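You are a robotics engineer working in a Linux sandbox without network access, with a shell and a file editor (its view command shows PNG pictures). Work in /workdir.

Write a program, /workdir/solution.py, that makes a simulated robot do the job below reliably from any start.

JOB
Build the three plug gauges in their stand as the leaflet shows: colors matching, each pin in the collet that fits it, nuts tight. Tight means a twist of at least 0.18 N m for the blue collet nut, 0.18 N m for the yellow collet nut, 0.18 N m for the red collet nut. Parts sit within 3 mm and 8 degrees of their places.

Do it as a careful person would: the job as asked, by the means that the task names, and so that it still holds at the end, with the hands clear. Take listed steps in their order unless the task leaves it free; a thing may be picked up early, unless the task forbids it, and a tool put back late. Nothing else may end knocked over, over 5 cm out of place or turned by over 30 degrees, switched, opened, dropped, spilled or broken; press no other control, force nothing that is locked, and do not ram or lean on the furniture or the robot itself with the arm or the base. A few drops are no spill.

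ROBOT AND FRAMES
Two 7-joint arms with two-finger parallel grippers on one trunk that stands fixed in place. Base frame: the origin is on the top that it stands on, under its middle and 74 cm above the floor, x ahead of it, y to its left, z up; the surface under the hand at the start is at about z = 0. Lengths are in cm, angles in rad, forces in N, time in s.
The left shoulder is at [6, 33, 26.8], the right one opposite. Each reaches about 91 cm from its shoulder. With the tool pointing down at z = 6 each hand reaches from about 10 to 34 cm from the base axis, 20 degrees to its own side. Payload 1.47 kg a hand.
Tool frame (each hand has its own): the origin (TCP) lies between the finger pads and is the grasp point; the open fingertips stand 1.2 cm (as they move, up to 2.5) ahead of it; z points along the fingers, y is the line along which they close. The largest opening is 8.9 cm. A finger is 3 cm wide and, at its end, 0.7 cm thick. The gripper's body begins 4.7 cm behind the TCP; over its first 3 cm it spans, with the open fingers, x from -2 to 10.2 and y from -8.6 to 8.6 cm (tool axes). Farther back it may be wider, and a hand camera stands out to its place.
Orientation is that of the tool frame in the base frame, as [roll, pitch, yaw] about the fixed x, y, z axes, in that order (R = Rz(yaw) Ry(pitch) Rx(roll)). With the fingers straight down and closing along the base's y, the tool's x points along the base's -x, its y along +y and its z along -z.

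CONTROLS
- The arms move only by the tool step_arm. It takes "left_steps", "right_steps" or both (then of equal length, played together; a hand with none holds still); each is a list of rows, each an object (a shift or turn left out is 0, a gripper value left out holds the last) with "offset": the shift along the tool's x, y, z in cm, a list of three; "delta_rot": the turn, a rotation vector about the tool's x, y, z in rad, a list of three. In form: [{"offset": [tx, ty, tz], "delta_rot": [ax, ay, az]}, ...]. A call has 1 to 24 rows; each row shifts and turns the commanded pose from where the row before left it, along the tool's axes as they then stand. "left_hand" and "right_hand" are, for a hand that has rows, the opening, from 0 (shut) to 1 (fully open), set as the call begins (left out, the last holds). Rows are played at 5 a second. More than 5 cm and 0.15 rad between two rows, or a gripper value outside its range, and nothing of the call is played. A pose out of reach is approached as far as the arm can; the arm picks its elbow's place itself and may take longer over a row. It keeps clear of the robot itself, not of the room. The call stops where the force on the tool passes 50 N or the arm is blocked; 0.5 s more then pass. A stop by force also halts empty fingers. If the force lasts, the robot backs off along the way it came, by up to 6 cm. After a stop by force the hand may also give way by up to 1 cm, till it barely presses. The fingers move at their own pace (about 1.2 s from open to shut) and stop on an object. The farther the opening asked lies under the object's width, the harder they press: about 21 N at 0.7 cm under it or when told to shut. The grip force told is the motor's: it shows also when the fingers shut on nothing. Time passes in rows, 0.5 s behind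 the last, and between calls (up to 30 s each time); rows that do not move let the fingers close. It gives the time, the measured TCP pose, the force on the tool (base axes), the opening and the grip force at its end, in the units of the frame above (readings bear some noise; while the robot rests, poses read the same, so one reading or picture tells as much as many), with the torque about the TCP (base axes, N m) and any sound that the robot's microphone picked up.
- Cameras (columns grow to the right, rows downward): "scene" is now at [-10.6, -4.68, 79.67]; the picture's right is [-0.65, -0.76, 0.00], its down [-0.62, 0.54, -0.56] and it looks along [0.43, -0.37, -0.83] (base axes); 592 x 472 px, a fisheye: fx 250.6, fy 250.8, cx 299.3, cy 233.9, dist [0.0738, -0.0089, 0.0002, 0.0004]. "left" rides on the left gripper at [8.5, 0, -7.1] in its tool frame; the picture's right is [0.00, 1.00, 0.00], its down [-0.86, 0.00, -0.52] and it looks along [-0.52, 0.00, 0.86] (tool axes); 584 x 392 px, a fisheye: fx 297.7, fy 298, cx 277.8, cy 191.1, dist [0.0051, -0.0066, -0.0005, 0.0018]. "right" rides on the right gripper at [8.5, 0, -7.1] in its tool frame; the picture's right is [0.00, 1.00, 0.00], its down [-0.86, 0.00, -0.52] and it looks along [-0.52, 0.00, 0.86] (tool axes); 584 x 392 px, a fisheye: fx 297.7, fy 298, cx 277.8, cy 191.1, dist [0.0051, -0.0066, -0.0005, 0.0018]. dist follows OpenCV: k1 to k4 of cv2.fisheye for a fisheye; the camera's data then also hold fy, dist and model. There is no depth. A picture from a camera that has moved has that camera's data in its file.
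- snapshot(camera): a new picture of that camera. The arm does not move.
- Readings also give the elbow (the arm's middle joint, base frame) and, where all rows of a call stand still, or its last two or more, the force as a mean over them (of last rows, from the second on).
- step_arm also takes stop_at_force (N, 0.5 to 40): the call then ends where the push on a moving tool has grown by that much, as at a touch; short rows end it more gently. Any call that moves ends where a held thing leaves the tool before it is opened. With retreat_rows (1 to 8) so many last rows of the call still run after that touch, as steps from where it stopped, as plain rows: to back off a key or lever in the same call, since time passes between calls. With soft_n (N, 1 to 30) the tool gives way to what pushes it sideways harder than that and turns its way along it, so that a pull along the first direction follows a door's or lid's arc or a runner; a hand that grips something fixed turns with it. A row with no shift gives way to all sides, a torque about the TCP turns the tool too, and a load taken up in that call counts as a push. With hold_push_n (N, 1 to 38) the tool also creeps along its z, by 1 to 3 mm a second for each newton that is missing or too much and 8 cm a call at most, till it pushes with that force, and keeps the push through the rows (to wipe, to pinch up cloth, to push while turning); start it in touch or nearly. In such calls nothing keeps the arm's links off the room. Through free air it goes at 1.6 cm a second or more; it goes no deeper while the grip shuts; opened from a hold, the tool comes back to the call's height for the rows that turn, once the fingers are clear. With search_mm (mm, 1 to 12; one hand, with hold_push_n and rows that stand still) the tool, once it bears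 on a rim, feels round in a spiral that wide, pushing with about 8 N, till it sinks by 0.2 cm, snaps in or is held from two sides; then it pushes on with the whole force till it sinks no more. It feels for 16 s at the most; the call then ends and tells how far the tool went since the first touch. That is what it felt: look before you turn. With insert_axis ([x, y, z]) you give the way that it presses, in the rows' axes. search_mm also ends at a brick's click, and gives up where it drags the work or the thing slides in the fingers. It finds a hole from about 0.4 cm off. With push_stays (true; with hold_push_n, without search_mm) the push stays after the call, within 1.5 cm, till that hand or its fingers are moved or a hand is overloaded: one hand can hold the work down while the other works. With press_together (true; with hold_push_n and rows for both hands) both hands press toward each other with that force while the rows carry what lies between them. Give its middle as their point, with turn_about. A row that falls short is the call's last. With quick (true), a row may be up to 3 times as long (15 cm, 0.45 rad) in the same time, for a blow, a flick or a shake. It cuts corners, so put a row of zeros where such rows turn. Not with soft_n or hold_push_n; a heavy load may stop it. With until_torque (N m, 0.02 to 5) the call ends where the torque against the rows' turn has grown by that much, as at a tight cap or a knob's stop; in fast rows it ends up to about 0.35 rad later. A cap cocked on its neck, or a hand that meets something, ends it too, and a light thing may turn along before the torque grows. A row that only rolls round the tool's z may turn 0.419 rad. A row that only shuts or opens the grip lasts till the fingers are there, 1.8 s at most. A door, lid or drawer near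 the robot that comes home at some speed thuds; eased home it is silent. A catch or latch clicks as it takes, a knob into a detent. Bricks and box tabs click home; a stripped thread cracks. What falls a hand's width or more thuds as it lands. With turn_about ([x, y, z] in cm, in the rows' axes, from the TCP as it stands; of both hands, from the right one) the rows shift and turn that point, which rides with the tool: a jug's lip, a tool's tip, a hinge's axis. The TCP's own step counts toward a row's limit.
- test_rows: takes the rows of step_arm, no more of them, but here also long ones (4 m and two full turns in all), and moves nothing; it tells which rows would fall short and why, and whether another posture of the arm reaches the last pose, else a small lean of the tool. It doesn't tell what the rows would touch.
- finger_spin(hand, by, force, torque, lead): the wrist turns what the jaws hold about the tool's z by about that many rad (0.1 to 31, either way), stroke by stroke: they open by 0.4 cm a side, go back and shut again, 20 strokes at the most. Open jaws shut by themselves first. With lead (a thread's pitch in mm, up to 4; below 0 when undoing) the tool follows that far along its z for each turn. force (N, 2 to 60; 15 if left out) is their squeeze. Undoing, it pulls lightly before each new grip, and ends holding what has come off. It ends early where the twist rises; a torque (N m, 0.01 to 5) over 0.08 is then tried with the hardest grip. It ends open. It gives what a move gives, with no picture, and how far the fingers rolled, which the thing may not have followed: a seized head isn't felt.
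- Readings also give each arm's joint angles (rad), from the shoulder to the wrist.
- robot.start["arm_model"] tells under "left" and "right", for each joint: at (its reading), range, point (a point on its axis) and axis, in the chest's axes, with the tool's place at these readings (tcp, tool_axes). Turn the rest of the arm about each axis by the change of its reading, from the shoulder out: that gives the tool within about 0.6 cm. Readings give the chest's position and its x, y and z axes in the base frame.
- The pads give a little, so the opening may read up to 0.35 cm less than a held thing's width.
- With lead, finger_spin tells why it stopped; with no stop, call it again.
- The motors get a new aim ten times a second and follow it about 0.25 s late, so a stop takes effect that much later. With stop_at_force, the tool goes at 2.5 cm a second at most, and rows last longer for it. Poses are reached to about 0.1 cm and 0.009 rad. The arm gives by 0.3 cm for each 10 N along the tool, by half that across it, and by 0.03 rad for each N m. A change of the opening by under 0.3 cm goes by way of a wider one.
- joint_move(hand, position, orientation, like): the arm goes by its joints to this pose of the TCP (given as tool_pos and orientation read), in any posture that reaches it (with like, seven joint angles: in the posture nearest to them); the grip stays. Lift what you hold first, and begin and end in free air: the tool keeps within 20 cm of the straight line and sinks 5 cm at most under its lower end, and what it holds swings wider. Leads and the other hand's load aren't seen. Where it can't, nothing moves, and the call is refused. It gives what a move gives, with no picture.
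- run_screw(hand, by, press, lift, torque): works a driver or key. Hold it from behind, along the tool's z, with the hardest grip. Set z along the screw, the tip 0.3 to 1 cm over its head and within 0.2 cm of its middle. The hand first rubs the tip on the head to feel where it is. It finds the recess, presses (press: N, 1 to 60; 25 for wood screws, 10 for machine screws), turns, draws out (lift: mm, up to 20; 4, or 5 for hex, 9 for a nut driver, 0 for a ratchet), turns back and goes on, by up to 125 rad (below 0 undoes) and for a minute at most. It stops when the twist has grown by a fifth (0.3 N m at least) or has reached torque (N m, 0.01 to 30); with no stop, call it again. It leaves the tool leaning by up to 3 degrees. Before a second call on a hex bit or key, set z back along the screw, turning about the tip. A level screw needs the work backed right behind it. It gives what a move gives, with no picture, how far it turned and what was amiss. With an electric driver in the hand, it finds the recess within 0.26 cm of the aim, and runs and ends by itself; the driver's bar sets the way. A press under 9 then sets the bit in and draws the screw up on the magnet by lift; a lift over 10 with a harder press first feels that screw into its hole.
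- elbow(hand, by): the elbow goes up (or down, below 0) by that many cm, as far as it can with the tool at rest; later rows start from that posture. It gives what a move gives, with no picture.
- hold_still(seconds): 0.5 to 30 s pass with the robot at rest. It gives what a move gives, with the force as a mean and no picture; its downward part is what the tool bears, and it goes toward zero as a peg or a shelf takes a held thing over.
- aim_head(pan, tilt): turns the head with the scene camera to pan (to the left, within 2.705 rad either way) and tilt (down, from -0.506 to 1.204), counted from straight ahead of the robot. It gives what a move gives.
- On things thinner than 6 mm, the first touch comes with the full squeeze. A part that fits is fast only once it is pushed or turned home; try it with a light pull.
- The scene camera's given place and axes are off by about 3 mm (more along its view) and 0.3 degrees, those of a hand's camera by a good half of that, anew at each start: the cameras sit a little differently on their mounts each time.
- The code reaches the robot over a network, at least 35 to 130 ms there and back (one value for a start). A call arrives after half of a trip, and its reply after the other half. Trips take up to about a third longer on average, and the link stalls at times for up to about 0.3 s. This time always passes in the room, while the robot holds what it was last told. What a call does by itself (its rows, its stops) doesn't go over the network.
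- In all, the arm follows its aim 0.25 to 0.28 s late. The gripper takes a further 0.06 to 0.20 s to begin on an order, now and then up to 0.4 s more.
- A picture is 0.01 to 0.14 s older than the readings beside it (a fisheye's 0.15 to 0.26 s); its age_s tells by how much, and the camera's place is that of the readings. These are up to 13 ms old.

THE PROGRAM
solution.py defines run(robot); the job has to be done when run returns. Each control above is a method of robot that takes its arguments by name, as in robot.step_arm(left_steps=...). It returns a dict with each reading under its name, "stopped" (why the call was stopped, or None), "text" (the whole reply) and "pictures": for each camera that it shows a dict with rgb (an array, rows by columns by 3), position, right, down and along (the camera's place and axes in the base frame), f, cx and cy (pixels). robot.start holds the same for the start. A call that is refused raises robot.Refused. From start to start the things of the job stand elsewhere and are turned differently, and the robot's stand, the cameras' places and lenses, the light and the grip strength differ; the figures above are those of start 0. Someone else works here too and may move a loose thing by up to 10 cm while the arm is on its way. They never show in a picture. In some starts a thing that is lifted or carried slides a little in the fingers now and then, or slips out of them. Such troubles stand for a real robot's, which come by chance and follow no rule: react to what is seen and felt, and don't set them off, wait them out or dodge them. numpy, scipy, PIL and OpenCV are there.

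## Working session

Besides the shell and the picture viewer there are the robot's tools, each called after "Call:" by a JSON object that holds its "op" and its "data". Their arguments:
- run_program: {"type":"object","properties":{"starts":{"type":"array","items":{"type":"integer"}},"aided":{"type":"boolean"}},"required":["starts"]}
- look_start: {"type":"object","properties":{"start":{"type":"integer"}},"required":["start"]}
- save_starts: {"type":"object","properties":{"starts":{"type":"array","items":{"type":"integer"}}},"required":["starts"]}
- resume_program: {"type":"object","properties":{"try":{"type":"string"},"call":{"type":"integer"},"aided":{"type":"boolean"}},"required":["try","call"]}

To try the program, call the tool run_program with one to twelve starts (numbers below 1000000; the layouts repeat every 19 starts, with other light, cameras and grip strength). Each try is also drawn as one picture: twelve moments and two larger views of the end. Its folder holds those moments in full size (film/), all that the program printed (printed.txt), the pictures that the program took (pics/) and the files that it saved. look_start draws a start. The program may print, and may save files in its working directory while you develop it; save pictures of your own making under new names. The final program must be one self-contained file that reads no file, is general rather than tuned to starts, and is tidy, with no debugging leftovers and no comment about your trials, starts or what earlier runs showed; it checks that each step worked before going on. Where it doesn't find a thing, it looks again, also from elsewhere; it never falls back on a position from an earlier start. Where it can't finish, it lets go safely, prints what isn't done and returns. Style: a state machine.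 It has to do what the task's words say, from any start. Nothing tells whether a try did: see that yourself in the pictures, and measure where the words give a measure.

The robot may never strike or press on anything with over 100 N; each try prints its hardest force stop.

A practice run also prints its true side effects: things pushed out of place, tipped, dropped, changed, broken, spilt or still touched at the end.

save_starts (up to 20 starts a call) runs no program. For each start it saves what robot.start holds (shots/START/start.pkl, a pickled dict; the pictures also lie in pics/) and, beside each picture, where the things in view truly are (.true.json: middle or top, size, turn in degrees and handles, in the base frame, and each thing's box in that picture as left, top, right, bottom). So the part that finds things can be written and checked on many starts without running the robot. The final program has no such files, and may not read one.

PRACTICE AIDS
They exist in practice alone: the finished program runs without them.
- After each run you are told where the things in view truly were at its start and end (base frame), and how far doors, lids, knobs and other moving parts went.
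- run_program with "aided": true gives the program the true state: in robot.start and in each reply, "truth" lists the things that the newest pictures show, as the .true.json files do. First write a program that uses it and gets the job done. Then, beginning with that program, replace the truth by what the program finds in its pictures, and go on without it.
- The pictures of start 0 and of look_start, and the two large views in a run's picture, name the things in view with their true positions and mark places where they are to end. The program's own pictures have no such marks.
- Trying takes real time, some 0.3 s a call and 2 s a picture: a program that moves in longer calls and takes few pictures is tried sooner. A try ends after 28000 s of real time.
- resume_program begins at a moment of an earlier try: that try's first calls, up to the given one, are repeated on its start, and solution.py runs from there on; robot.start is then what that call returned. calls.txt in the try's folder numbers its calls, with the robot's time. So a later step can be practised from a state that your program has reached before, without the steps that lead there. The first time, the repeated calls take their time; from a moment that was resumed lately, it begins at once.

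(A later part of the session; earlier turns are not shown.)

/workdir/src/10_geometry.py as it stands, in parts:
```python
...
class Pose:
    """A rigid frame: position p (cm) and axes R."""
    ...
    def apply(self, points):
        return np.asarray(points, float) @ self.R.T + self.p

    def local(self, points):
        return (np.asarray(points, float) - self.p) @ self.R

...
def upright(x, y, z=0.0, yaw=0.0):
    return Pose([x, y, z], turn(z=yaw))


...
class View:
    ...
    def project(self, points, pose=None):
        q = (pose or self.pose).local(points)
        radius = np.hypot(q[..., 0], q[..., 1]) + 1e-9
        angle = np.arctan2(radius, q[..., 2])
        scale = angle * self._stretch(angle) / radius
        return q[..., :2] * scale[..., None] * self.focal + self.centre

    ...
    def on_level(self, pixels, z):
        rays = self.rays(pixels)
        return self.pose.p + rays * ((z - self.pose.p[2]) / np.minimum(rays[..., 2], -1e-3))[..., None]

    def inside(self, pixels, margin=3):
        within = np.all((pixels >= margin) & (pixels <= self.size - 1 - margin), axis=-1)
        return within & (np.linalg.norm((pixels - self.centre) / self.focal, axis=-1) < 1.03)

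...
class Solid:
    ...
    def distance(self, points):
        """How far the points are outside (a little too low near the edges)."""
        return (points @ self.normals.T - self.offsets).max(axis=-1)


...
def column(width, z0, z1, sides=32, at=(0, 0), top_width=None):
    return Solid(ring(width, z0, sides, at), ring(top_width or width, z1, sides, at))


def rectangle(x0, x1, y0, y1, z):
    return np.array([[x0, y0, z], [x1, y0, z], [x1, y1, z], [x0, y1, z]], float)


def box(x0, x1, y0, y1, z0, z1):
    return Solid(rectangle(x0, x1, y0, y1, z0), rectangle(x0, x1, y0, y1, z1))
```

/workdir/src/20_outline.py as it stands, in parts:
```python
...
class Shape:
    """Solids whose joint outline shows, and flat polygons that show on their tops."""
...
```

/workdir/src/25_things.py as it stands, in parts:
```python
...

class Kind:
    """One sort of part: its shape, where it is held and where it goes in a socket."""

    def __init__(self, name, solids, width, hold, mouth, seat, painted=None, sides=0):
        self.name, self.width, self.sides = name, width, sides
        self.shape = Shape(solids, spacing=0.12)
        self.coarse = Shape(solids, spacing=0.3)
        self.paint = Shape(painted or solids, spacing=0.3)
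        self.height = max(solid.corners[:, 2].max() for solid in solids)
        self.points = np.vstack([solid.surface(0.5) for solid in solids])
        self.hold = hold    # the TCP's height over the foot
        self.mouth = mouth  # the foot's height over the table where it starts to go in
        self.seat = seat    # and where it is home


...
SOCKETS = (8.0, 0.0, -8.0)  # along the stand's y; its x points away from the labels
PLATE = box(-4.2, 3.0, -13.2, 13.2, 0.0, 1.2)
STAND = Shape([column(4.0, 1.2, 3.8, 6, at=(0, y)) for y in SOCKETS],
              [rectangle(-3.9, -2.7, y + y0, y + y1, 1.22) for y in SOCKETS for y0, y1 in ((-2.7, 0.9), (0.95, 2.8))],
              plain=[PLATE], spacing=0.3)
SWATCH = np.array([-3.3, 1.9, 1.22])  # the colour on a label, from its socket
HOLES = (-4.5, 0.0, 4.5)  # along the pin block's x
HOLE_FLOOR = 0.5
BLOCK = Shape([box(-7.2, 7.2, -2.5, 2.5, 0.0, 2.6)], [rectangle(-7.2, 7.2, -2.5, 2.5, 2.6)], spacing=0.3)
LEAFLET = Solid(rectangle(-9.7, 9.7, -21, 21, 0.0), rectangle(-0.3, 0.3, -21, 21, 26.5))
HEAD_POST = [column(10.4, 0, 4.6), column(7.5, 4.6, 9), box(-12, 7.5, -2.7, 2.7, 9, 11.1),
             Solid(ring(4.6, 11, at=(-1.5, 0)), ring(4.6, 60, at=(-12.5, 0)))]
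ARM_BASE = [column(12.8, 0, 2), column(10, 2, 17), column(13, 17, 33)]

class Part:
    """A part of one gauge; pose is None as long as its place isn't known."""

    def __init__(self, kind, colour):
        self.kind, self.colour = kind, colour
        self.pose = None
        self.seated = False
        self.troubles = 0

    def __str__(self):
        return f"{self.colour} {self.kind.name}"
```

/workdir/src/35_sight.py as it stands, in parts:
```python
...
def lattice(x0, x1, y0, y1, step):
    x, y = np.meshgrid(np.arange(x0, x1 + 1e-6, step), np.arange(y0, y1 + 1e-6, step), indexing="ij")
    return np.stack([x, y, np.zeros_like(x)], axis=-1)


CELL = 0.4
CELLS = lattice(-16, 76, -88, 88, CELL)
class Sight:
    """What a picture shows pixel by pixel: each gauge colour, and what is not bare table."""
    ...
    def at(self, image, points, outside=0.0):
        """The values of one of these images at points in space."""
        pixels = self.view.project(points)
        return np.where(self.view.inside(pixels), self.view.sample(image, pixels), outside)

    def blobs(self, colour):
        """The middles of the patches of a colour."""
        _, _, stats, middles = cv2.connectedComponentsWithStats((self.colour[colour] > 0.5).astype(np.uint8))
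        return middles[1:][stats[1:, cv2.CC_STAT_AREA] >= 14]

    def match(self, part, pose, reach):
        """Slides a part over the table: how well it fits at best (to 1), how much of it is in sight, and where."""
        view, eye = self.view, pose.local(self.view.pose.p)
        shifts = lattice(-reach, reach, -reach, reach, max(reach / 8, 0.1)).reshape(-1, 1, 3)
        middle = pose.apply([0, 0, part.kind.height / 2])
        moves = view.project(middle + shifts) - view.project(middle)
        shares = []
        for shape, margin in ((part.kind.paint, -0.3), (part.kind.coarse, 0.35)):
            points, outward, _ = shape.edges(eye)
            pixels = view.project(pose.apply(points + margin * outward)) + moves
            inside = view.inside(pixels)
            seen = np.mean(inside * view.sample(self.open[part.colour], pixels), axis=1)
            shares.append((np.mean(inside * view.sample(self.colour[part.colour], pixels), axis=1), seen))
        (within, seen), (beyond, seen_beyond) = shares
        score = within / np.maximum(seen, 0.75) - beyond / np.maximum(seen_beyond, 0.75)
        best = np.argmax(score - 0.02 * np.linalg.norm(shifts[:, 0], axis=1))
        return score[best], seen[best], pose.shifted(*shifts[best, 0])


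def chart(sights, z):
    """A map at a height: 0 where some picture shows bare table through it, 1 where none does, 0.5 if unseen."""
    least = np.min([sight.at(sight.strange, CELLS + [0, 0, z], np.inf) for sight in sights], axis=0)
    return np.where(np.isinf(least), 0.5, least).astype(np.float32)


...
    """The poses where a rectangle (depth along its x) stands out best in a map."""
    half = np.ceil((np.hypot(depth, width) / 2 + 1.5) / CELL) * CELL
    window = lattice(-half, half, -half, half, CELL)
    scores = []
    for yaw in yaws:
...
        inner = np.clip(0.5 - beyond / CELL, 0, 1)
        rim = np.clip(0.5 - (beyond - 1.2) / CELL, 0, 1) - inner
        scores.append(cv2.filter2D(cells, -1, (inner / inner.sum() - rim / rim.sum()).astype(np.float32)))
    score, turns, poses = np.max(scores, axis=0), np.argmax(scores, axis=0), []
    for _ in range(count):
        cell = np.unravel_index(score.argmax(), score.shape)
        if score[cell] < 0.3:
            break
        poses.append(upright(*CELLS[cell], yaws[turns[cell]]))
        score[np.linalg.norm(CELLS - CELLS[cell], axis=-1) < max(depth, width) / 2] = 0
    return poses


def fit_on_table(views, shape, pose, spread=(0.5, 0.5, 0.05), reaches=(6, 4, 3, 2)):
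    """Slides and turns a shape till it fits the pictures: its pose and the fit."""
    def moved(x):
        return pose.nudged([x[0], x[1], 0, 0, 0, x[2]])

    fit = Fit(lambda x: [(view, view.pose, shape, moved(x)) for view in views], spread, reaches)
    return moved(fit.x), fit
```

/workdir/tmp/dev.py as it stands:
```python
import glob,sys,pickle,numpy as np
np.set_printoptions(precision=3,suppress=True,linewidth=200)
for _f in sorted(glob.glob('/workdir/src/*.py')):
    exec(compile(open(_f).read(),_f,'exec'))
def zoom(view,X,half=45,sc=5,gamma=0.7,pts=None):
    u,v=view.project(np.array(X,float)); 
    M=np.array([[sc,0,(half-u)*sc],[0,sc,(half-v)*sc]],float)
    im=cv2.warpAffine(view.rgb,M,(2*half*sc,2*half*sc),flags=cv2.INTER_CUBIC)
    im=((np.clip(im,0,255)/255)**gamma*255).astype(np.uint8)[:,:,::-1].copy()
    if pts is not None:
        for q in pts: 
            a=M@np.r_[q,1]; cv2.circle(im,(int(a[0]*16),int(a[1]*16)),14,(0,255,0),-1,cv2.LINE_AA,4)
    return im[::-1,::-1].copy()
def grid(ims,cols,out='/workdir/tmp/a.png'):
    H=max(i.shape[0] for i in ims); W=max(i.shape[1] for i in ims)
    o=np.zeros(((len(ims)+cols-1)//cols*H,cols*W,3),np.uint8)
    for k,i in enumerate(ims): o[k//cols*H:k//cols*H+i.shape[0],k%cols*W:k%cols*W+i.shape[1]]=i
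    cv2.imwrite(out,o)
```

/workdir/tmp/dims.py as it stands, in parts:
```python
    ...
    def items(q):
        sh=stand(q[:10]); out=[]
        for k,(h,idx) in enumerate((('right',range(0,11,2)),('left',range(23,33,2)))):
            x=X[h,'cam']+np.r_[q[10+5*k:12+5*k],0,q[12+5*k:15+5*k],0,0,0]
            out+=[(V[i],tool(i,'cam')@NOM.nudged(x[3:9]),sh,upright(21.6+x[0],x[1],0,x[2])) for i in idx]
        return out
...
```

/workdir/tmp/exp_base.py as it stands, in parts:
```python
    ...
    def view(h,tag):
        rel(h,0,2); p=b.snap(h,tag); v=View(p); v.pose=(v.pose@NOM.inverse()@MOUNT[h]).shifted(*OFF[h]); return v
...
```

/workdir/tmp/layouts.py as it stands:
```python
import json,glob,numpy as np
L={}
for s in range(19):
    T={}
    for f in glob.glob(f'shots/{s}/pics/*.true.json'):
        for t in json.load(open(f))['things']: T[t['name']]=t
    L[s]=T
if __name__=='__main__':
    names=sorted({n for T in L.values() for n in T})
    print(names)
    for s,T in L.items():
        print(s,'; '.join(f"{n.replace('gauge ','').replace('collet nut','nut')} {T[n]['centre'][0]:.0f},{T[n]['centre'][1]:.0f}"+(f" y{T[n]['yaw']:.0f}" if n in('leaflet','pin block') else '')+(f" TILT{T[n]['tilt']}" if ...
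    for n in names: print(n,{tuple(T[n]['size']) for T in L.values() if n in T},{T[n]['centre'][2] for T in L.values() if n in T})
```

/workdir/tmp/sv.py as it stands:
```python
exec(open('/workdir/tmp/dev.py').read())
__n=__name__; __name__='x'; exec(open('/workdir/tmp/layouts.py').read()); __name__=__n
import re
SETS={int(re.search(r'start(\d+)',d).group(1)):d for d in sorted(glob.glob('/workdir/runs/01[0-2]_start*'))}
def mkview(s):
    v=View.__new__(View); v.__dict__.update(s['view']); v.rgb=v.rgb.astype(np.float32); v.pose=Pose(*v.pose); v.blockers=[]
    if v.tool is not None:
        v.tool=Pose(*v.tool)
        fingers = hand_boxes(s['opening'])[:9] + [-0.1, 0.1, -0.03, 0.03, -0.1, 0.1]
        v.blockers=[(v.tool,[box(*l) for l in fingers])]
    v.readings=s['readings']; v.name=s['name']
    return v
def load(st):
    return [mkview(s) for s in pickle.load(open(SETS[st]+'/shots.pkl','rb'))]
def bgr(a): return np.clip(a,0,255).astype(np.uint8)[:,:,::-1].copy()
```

View /workdir/tmp/a.png

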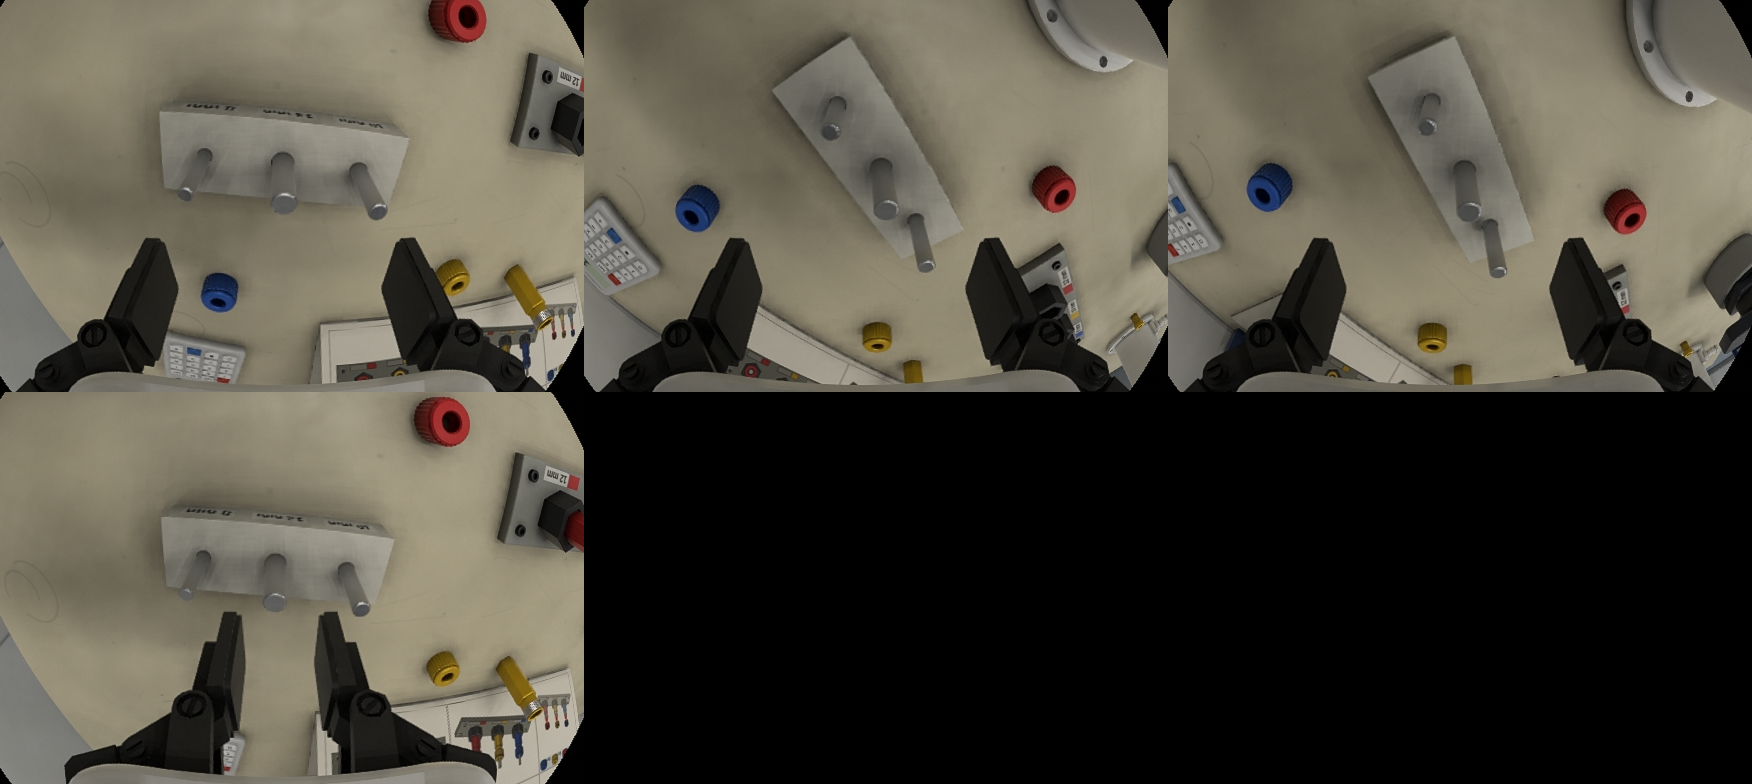

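```bash
cd /workdir; python3 - <<'E'
s=open('/workdir/src/25_things.py').read()
s=s.replace('''BLOCK = Shape([box(-7.2, 7.2, -2.5, 2.5, 0.0, 2.6)], [rectangle(-7.2, 7.2, -2.5, 2.5, 2.6)], spacing=0.3)
''','''BLOCK = box(-7.2, 7.2, -2.5, 2.5, 0.0, 2.6)
''')
s=s.replace('''class Part:
''','''def block_shape(holes):
    """The pin block with pins in it; holes tells the hole of each pin by its colour."""
    pins = [column(BORES[colour], 2.6, HOLE_FLOOR + PINS[colour].height, at=(x, 0)) for colour, x in holes.items()]
    return Shape(pins, [BLOCK.corners[4:] + [0, 0, 0.01]], plain=[BLOCK], spacing=0.2)


def surface(solids, spacing):
    return np.vstack([solid.surface(spacing) for solid in solids])


class Part:
''')
s=s.replace("np.vstack([solid.surface(0.5) for solid in solids])","surface(solids, 0.5)")
a=s.index("def surface(solids"); b=s.index("class Part:")
fn=s[a:b]; s=s[:a]+s[b:]
s=s.replace("class Kind:",fn+"class Kind:")
s=s.replace("        self.pose = None\n        self.seated = False\n","        self.pose = None\n        self.seated = False\n        self.held = False\n")
open('/workdir/src/25_things.py','w').write(s)
s=open('/workdir/src/35_sight.py').read()
s=s.replace('''    def match(self''','''    def strike(self, colour, solids, pose):
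        """Takes a thing that is accounted for out of the picture of its colour."""
        mask = np.zeros(self.strange.shape, np.uint8)
        for solid in solids:
            corners = pose.apply(solid.corners)
            if self.view.pose.local(corners)[:, 2].min() > 1:
                cv2.fillConvexPoly(mask, cv2.convexHull(np.round(self.view.project(corners)).astype(np.int32)), 1)
        free = 1 - cv2.dilate(mask, np.ones((5, 5), np.uint8))
        self.colour[colour] *= free
        self.open[colour] *= free

    def match(self''')
s=s.replace('''    """The poses where a rectangle (depth along its x) stands out best in a map."""''','''    """Where a rectangle (depth along its x) stands out best in a map: scores and poses."""''')
s=s.replace('''score, turns, poses = np.max(scores, axis=0), np.argmax(scores, axis=0), []''','''score, turns, found = np.max(scores, axis=0), np.argmax(scores, axis=0), []''')
s=s.replace('''        if score[cell] < 0.3:
            break
        poses.append(upright(*CELLS[cell], yaws[turns[cell]]))
''','''        found.append((score[cell], upright(*CELLS[cell], yaws[turns[cell]])))
''').replace("    return poses\n","    return found\n")
s=s.replace('''def find_rectangles(cells, depth, width, yaws, count=1):''','''def find_rectangles(cells, solid, yaws, count=1):''')
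s=s.replace('''    """Where a rectangle (depth along its x) stands out best in a map: scores and poses."""
    half = np.ceil((np.hypot(depth, width) / 2 + 1.5) / CELL) * CELL''','''    """Where the foot of a solid stands out best in a map: scores and poses."""
    low, high = solid.corners.min(axis=0), solid.corners.max(axis=0)
    half = np.ceil((np.linalg.norm(solid.corners[:, :2], axis=1).max() + 1.5) / CELL) * CELL''')
s=s.replace('''        beyond = np.max(np.abs(upright(0, 0, 0, yaw).local(window)[..., :2]) - [depth / 2, width / 2], axis=-1)
''','''        local = upright(0, 0, 0, yaw).local(window)
        beyond = np.maximum(low - local, local - high)[..., :2].max(axis=-1)
''').replace("< max(depth, width) / 2]","< half / 2]")
open('/workdir/src/35_sight.py','w').write(s)
E
cat > src/40_bench.py <<'E'


# ----------------------------------------------------------------------------
# What is known of the table and the things on it
# ----------------------------------------------------------------------------

class Bench:
    """The places of all things, kept up to date from pictures."""

    def __init__(self, bases):
        self.parts = [Part(PINS[colour] if kind is PINS else kind, colour)
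                      for kind in (HANDLE, COLLET, PINS, NUT) for colour in BORES]
        self.robot = [(Pose(), HEAD_POST)] + [(upright(*base), ARM_BASE) for base in bases]
        self.stand = self.block = self.leaflet = self.top = None
        self.sockets = {}  # colour: y on the stand
        self.holes = {}    # colour of a pin that is in the block: x of its hole
        self.clutter = np.zeros((0, 3))
        self.surfaces = {}

    def socket(self, colour, z=0.0):
        return self.stand @ Pose([0, self.sockets[colour], z])

    def gauge(self, colour):
        """The parts of one gauge, in the order in which they go in."""
        return [part for part in self.parts if part.colour == colour]

    def furniture(self):
        """All that isn't a part, as poses with solids."""
        things = [(self.stand, STAND.body), (self.block, [BLOCK]), (self.leaflet, [LEAFLET])]
        return self.robot + [(pose, solids) for pose, solids in things if pose is not None]

    def taken(self, points, margin):
        """Which places on the table lie under or beside the furniture."""
        return np.any([solid.distance(pose.local(points * [1, 1, 0] + [0, 0, 0.1])) < margin
                       for pose, solids in self.furniture() for solid in solids[-1:] + solids[:1]], axis=0)

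    def on_top(self, point):
        cell = np.round((point[:2] - CELLS[0, 0, :2]) / CELL).astype(int)
        return bool(np.all((cell >= 0) & (cell < self.top.shape)) and self.top[tuple(cell)])

    def obstacles(self, without=()):
        """Points on everything that a hand could hit."""
        clouds = [self.clutter]
        for pose, solids in self.furniture():
            for solid in solids:
                if solid not in self.surfaces:
                    self.surfaces[solid] = solid.surface(0.6 if solid.corners[:, 2].max() < 12 else 1.2)
                clouds.append(pose.apply(self.surfaces[solid]))
        clouds += [part.pose.apply(part.kind.points) for part in self.parts
                   if part.pose is not None and not part.held and part not in without]
        return np.vstack(clouds)

    # ---- from the pictures of a survey

    def map_table(self, sights):
        """Finds the table top and all that stands on it."""
        ground = chart(sights, 0.0)
        patches, count = ndimage.label(ndimage.binary_opening(ground < 0.3, np.ones((7, 7))))
        if not count:
            return
        bare = patches == 1 + np.argmax(np.bincount(patches.ravel())[1:])
        hull = cv2.convexHull(cv2.findNonZero(bare.astype(np.uint8)))
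        self.top = cv2.fillConvexPoly(np.zeros(bare.shape, np.uint8), hull, 1) > 0
        facing = np.radians(np.arange(-44, 45, 2))
        if self.stand is None:
            self.find_stand(sights, facing)
        score, pose = find_rectangles(np.where(self.top, ground, np.float32(0.5)), LEAFLET, facing)[0]
        self.leaflet = pose if score > 0.33 else self.leaflet
        self.find_block(sights)
        self.find_parts(sights, 1.0)
        self.find_clutter(sights, ground)

    def find_stand(self, sights, yaws):
        score, pose = find_rectangles(chart(sights, 1.2) * self.top, PLATE, yaws)[0]
        if score < 0.6:
            return
        pose, _ = fit_on_table([sight.view for sight in sights], STAND, pose)
        swatches = {y: pose.apply(SWATCH + [0, y, 0] + lattice(-0.3, 0.3, -0.6, 0.6, 0.3)) for y in SOCKETS}
        shown = {(colour, y): max(sight.at(sight.colour[colour], swatch).mean() for sight in sights)
                 for colour in BORES for y, swatch in swatches.items()}
        order = max(itertools.permutations(SOCKETS), key=lambda order: sum(shown[pair] for pair in zip(BORES, order)))
        if sorted(shown[pair] for pair in zip(BORES, order))[1] > 0.3:
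            self.stand, self.sockets = pose, dict(zip(BORES, order))

    def find_clutter(self, sights, ground):
        """Whatever else stands on the table, as the points through which no picture shows the top."""
        known = self.taken(CELLS, 3.0) | (CELLS[..., 0] < 8) | ~ndimage.binary_erosion(self.top, iterations=5)
        for part in self.parts:
            if part.pose is not None:
                known |= np.linalg.norm(CELLS - part.pose.p * [1, 1, 0], axis=-1) < 3.5
        feet = ndimage.binary_opening((ground > 0.55) & ~known, np.ones((5, 5)))
        near = ndimage.binary_dilation(feet, iterations=14)
        layers = [(CELLS + [0, 0, z + 1])[ndimage.binary_dilation(
            ndimage.binary_opening((chart(sights, z) > 0.5) & near, np.ones((3, 3))), iterations=3)][::3]
            for z in (1.0, 3.5, 6.0, 9.0)]
        self.clutter = np.vstack(layers)

    # ---- from any pictures

    def find_block(self, sights):
        """Finds the pin block again, and which pin is in which hole; tells whether it is in sight."""
        views = [sight.view for sight in sights]
        guesses = [] if self.block is None else [self.block]
        if not guesses or self.fit_block(views, self.block, self.holes)[0] < 0.6:
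            cells = np.where(self.top, chart(sights, 2.6), np.float32(0))
            found = find_rectangles(cells, BLOCK, np.radians(np.arange(-180, 0, 4)), 3)
            guesses += [pose for score, pose in found if score > 0.5]
        if not guesses:
            return False
        support, pose = max((self.fit_block(views, guess, {}) for guess in guesses), key=lambda fit: fit[0])
        if support < 0.45:
            return False
        if self.block is None:
            self.holes = dict(zip(BORES, HOLES))
        elif np.cos(pose.yaw - self.block.yaw) < 0:
            pose = pose @ upright(0, 0, 0, np.pi)
        orders = [dict(zip(self.holes, order)) for order in itertools.permutations(self.holes.values())]
        fits = [self.fit_block(views, pose, holes, (2, 2)) for holes in orders]
        best = int(np.argmax([fit[0] for fit in fits]))
        self.block, self.holes = fits[best][1], orders[best]
        for colour, x in self.holes.items():
            self.gauge(colour)[2].pose = self.block @ Pose([x, 0, HOLE_FLOOR])
        return True

    @staticmethod
    def fit_block(views, pose, holes, reaches=(9, 6, 4, 2, 2)):
        """The best fit of the block in any one of the views: its support and the pose."""
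        fits = [fit_on_table([view], block_shape(holes), pose, reaches=reaches) for view in views
                if view.inside(view.project(pose.apply([0, 0, 2.6])))]
        return max(((fit.support * min(fit.seen / 0.8, 1), pose) for pose, fit in fits),
                   key=lambda fit: fit[0], default=(0.0, pose))

    def find_parts(self, sights, reach):
        """Confirms or finds anew the loose coloured parts; returns those that the pictures show."""
        shown = []

        def accept(part, pose, places):
            part.pose = pose
            shown.append(part)
            for sight, place in zip(sights, places):
                sight.strike(part.colour, part.kind.shape.solids, place)

        for colour in BORES:
            loose = []
            for part in self.gauge(colour):
                if part.seated or part.held:
                    accept(part, part.pose, [part.pose] * len(sights))
                elif part.kind.name != "pin":
                    evidence, *found = (0,) if part.pose is None else self.rate(sights, part, part.pose, reach)
                    if evidence > 0.15:
                        accept(part, *found)
                    else:
                        loose.append(part)
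            while loose:
                rated = [(part, *self.rate(sights, part, pose, 1.6)) for part in loose
                         for pose in self.guesses(sights, part)]
                part, evidence, *found = max(rated, key=lambda item: item[1], default=(None, 0))
                if evidence < 0.25:
                    break
                accept(part, *found)
                loose.remove(part)
        return shown

    def guesses(self, sights, part):
        """Places on the table where a patch of its colour could be this part."""
        places = []
        for sight in sights:
            for place in sight.view.on_level(sight.blobs(part.colour), part.kind.height / 2) * [1, 1, 0]:
                if (self.on_top(place) and not self.taken(place, 0.0)
                        and all(np.linalg.norm(place - other) > 0.8 for other in places)):
                    places.append(place)
        return [Pose(place) for place in places]

    def rate(self, sights, part, pose, reach):
        """The evidence for a part about there, its pose from all the pictures, and that in each."""
        scores, seen, places = zip(*[sight.match(part, pose, reach) for sight in sights])
        evidence = np.where(np.array(seen) > 0.55, np.maximum(np.array(scores) - 0.45, -0.12), 0.0)
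        if evidence.max() <= 0:
            return evidence.sum(), pose, places
        weights = np.maximum(evidence, 0) / [np.sum((sight.view.pose.p - pose.p) ** 2) for sight in sights]
        pose = Pose(np.average([place.p for place in places], axis=0, weights=weights), pose.R)
        places = [place if good else pose for place, good in zip(places, evidence > 0)]
        return (0.0 if self.taken(pose.p, 0.4) else evidence.sum()), pose, places
E
cat > tmp/t11.py <<'E'
exec(open('/workdir/tmp/sv.py').read())
import time
NAME={'handle':'%s gauge handle','collet':'%s collet','nut':'%s collet nut'}
def tname(p): return {'blue':'thin','yellow':'medium','red':'thick'}[p.colour]+' gauge pin' if p.kind.name=='pin' else NAME[p.kind.name]%p.colour
if __name__=='__main__':
  ims=[]
  for st in SETS:
    V=load(st)[:5]; T=L[st%19]; t0=time.time()
    S=[Sight(v) for v in V]
    b=Bench([(6,33),(6,-33)]); b.map_table(S)
    e=[np.nan if p.pose is None else np.linalg.norm(p.pose.p[:2]-T[tname(p)]['centre'][:2]) for p in b.parts]
    print(st,np.round(e,1),list(b.sockets.values()),len(b.clutter),len(b.obstacles()),f'{time.time()-t0:.1f}s')
    im=np.zeros((231,441,3),np.uint8); im[b.top]=40
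    O=b.obstacles(); O=O[np.argsort(O[:,2])]; c=np.round((O[:,:2]-CELLS[0,0,:2])/CELL).astype(int); ok=(c[:,0]>=0)&(c[:,0]<231)&(c[:,1]<441)
    im[c[ok,0],c[ok,1]]=cv2.applyColorMap(np.clip(O[ok,2]*20,0,255).astype(np.uint8)[:,None],cv2.COLORMAP_JET)[:,0]
    for n,r in(('mug',3.9),('calculator',1)):
        if n in T: q=(np.array(T[n]['centre'][:2])-CELLS[0,0,:2])/CELL; cv2.circle(im,(int(q[1]),int(q[0])),int(r/CELL),(255,255,255))
    ims.append(im[::-1,::-1])
  grid(ims,4)
E
python3 tmp/t11.py
```

```text
0 [0.1 0.2 0.3 0.2 0.2 0.2 0.2 0.3 0.2 0.1 0.2 0.2] [8.0, 0.0, -8.0] 4185 22513 7.8s
1 [0.5 0.3 0.3 0.2 0.1 0.1 0.3 0.3 0.3 0.2 0.1 0.1] [8.0, 0.0, -8.0] 7613 25941 11.0s
11 [0.4 0.2 0.4 0.3 0.2 0.  0.1 0.2 0.2 0.1 0.1 0.1] [8.0, 0.0, -8.0] 4263 22591 8.2s
14 [0.3 0.5 0.2 0.2 0.1 0.3 0.3 0.2 0.3 0.2 0.2 0.3] [8.0, 0.0, -8.0] 3776 22104 9.8s
21 [0.3 0.2 0.2 0.  0.1 0.1 0.3 0.2 0.2 0.  0.2 0.1] [8.0, 0.0, -8.0] 8162 26490 6.8s
22 [0.2 0.1 0.7 0.2 0.1 0.1 9.3 8.7 0.3 0.2 0.5 0.1] [8.0, 0.0, -8.0] 4033 22361 6.1s
24 [0.1 0.3 0.4 0.2 0.2 0.2 0.4 0.5 0.4 0.2 0.2 0.1] [8.0, 0.0, -8.0] 10408 28736 9.7s
26 [0.1 0.1 0.3 0.2 0.2 0.3 0.8 0.9 0.8 0.4 0.2 0.3] [8.0, 0.0, -8.0] 3864 22192 5.5s
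29 [0.1 0.4 0.3 0.1 0.1 0.2 0.3 0.3 0.3 0.1 0.1 0.1] [8.0, 0.0, -8.0] 4199 22527 5.8s
32 [0.3 0.2 0.1 0.1 0.1 0.1 4.4 9.1 4.4 0.3 0.1 0. ] [8.0, 0.0, -8.0] 2969 21297 5.4s
34 [0.4 0.1 0.2 0.  0.1 0.1 0.2 0.2 0.2 0.1 0.2 0.1] [8.0, 0.0, -8.0] 4222 22550 6.4s
4 [0.2 0.3 0.2 0.4 0.2 0.3 0.6 0.5 0.5 0.3 0.2 0.3] [8.0, 0.0, -8.0] 3254 21582 6.4s
6 [0.3 0.1 0.2 0.1 0.1 0.1 0.3 0.3 0.3 0.3 0.  0.2] [8.0, 0.0, -8.0] 3031 21359 7.8s
8 [0.1 0.2 0.3 0.  0.1 0.1 0.2 4.2 4.8 0.1 0.2 0.2] [8.0, 0.0, -8.0] 4350 22678 5.6s
12 [0.1 0.1 0.2 0.1 0.1 0.1 0.1 0.1 0.1 0.1 0.1 0.1] [8.0, 0.0, -8.0] 4270 22598 6.8s
16 [0.2 0.3 0.3 0.1 0.2 0.1 0.2 0.3 0.2 0.1 0.  0. ] [8.0, 0.0, -8.0] 8408 26736 6.5s
18 [0.1 0.1 0.2 0.1 0.2 0.1 9.4 8.6 0.5 0.4 0.3 0.2] [8.0, 0.0, -8.0] 3986 22314 6.6s
28 [0.3 0.1 0.2 0.2 0.3 0.1 0.3 0.3 0.3 0.  0.2 0.1] [8.0, 0.0, -8.0] 3111 21439 6.9s
36 [0.4 0.2 0.2 0.2 0.1 0.1 0.1 0.1 0.2 0.2 0.1 0.1] [8.0, 0.0, -8.0] 6117 24445 7.2s
```

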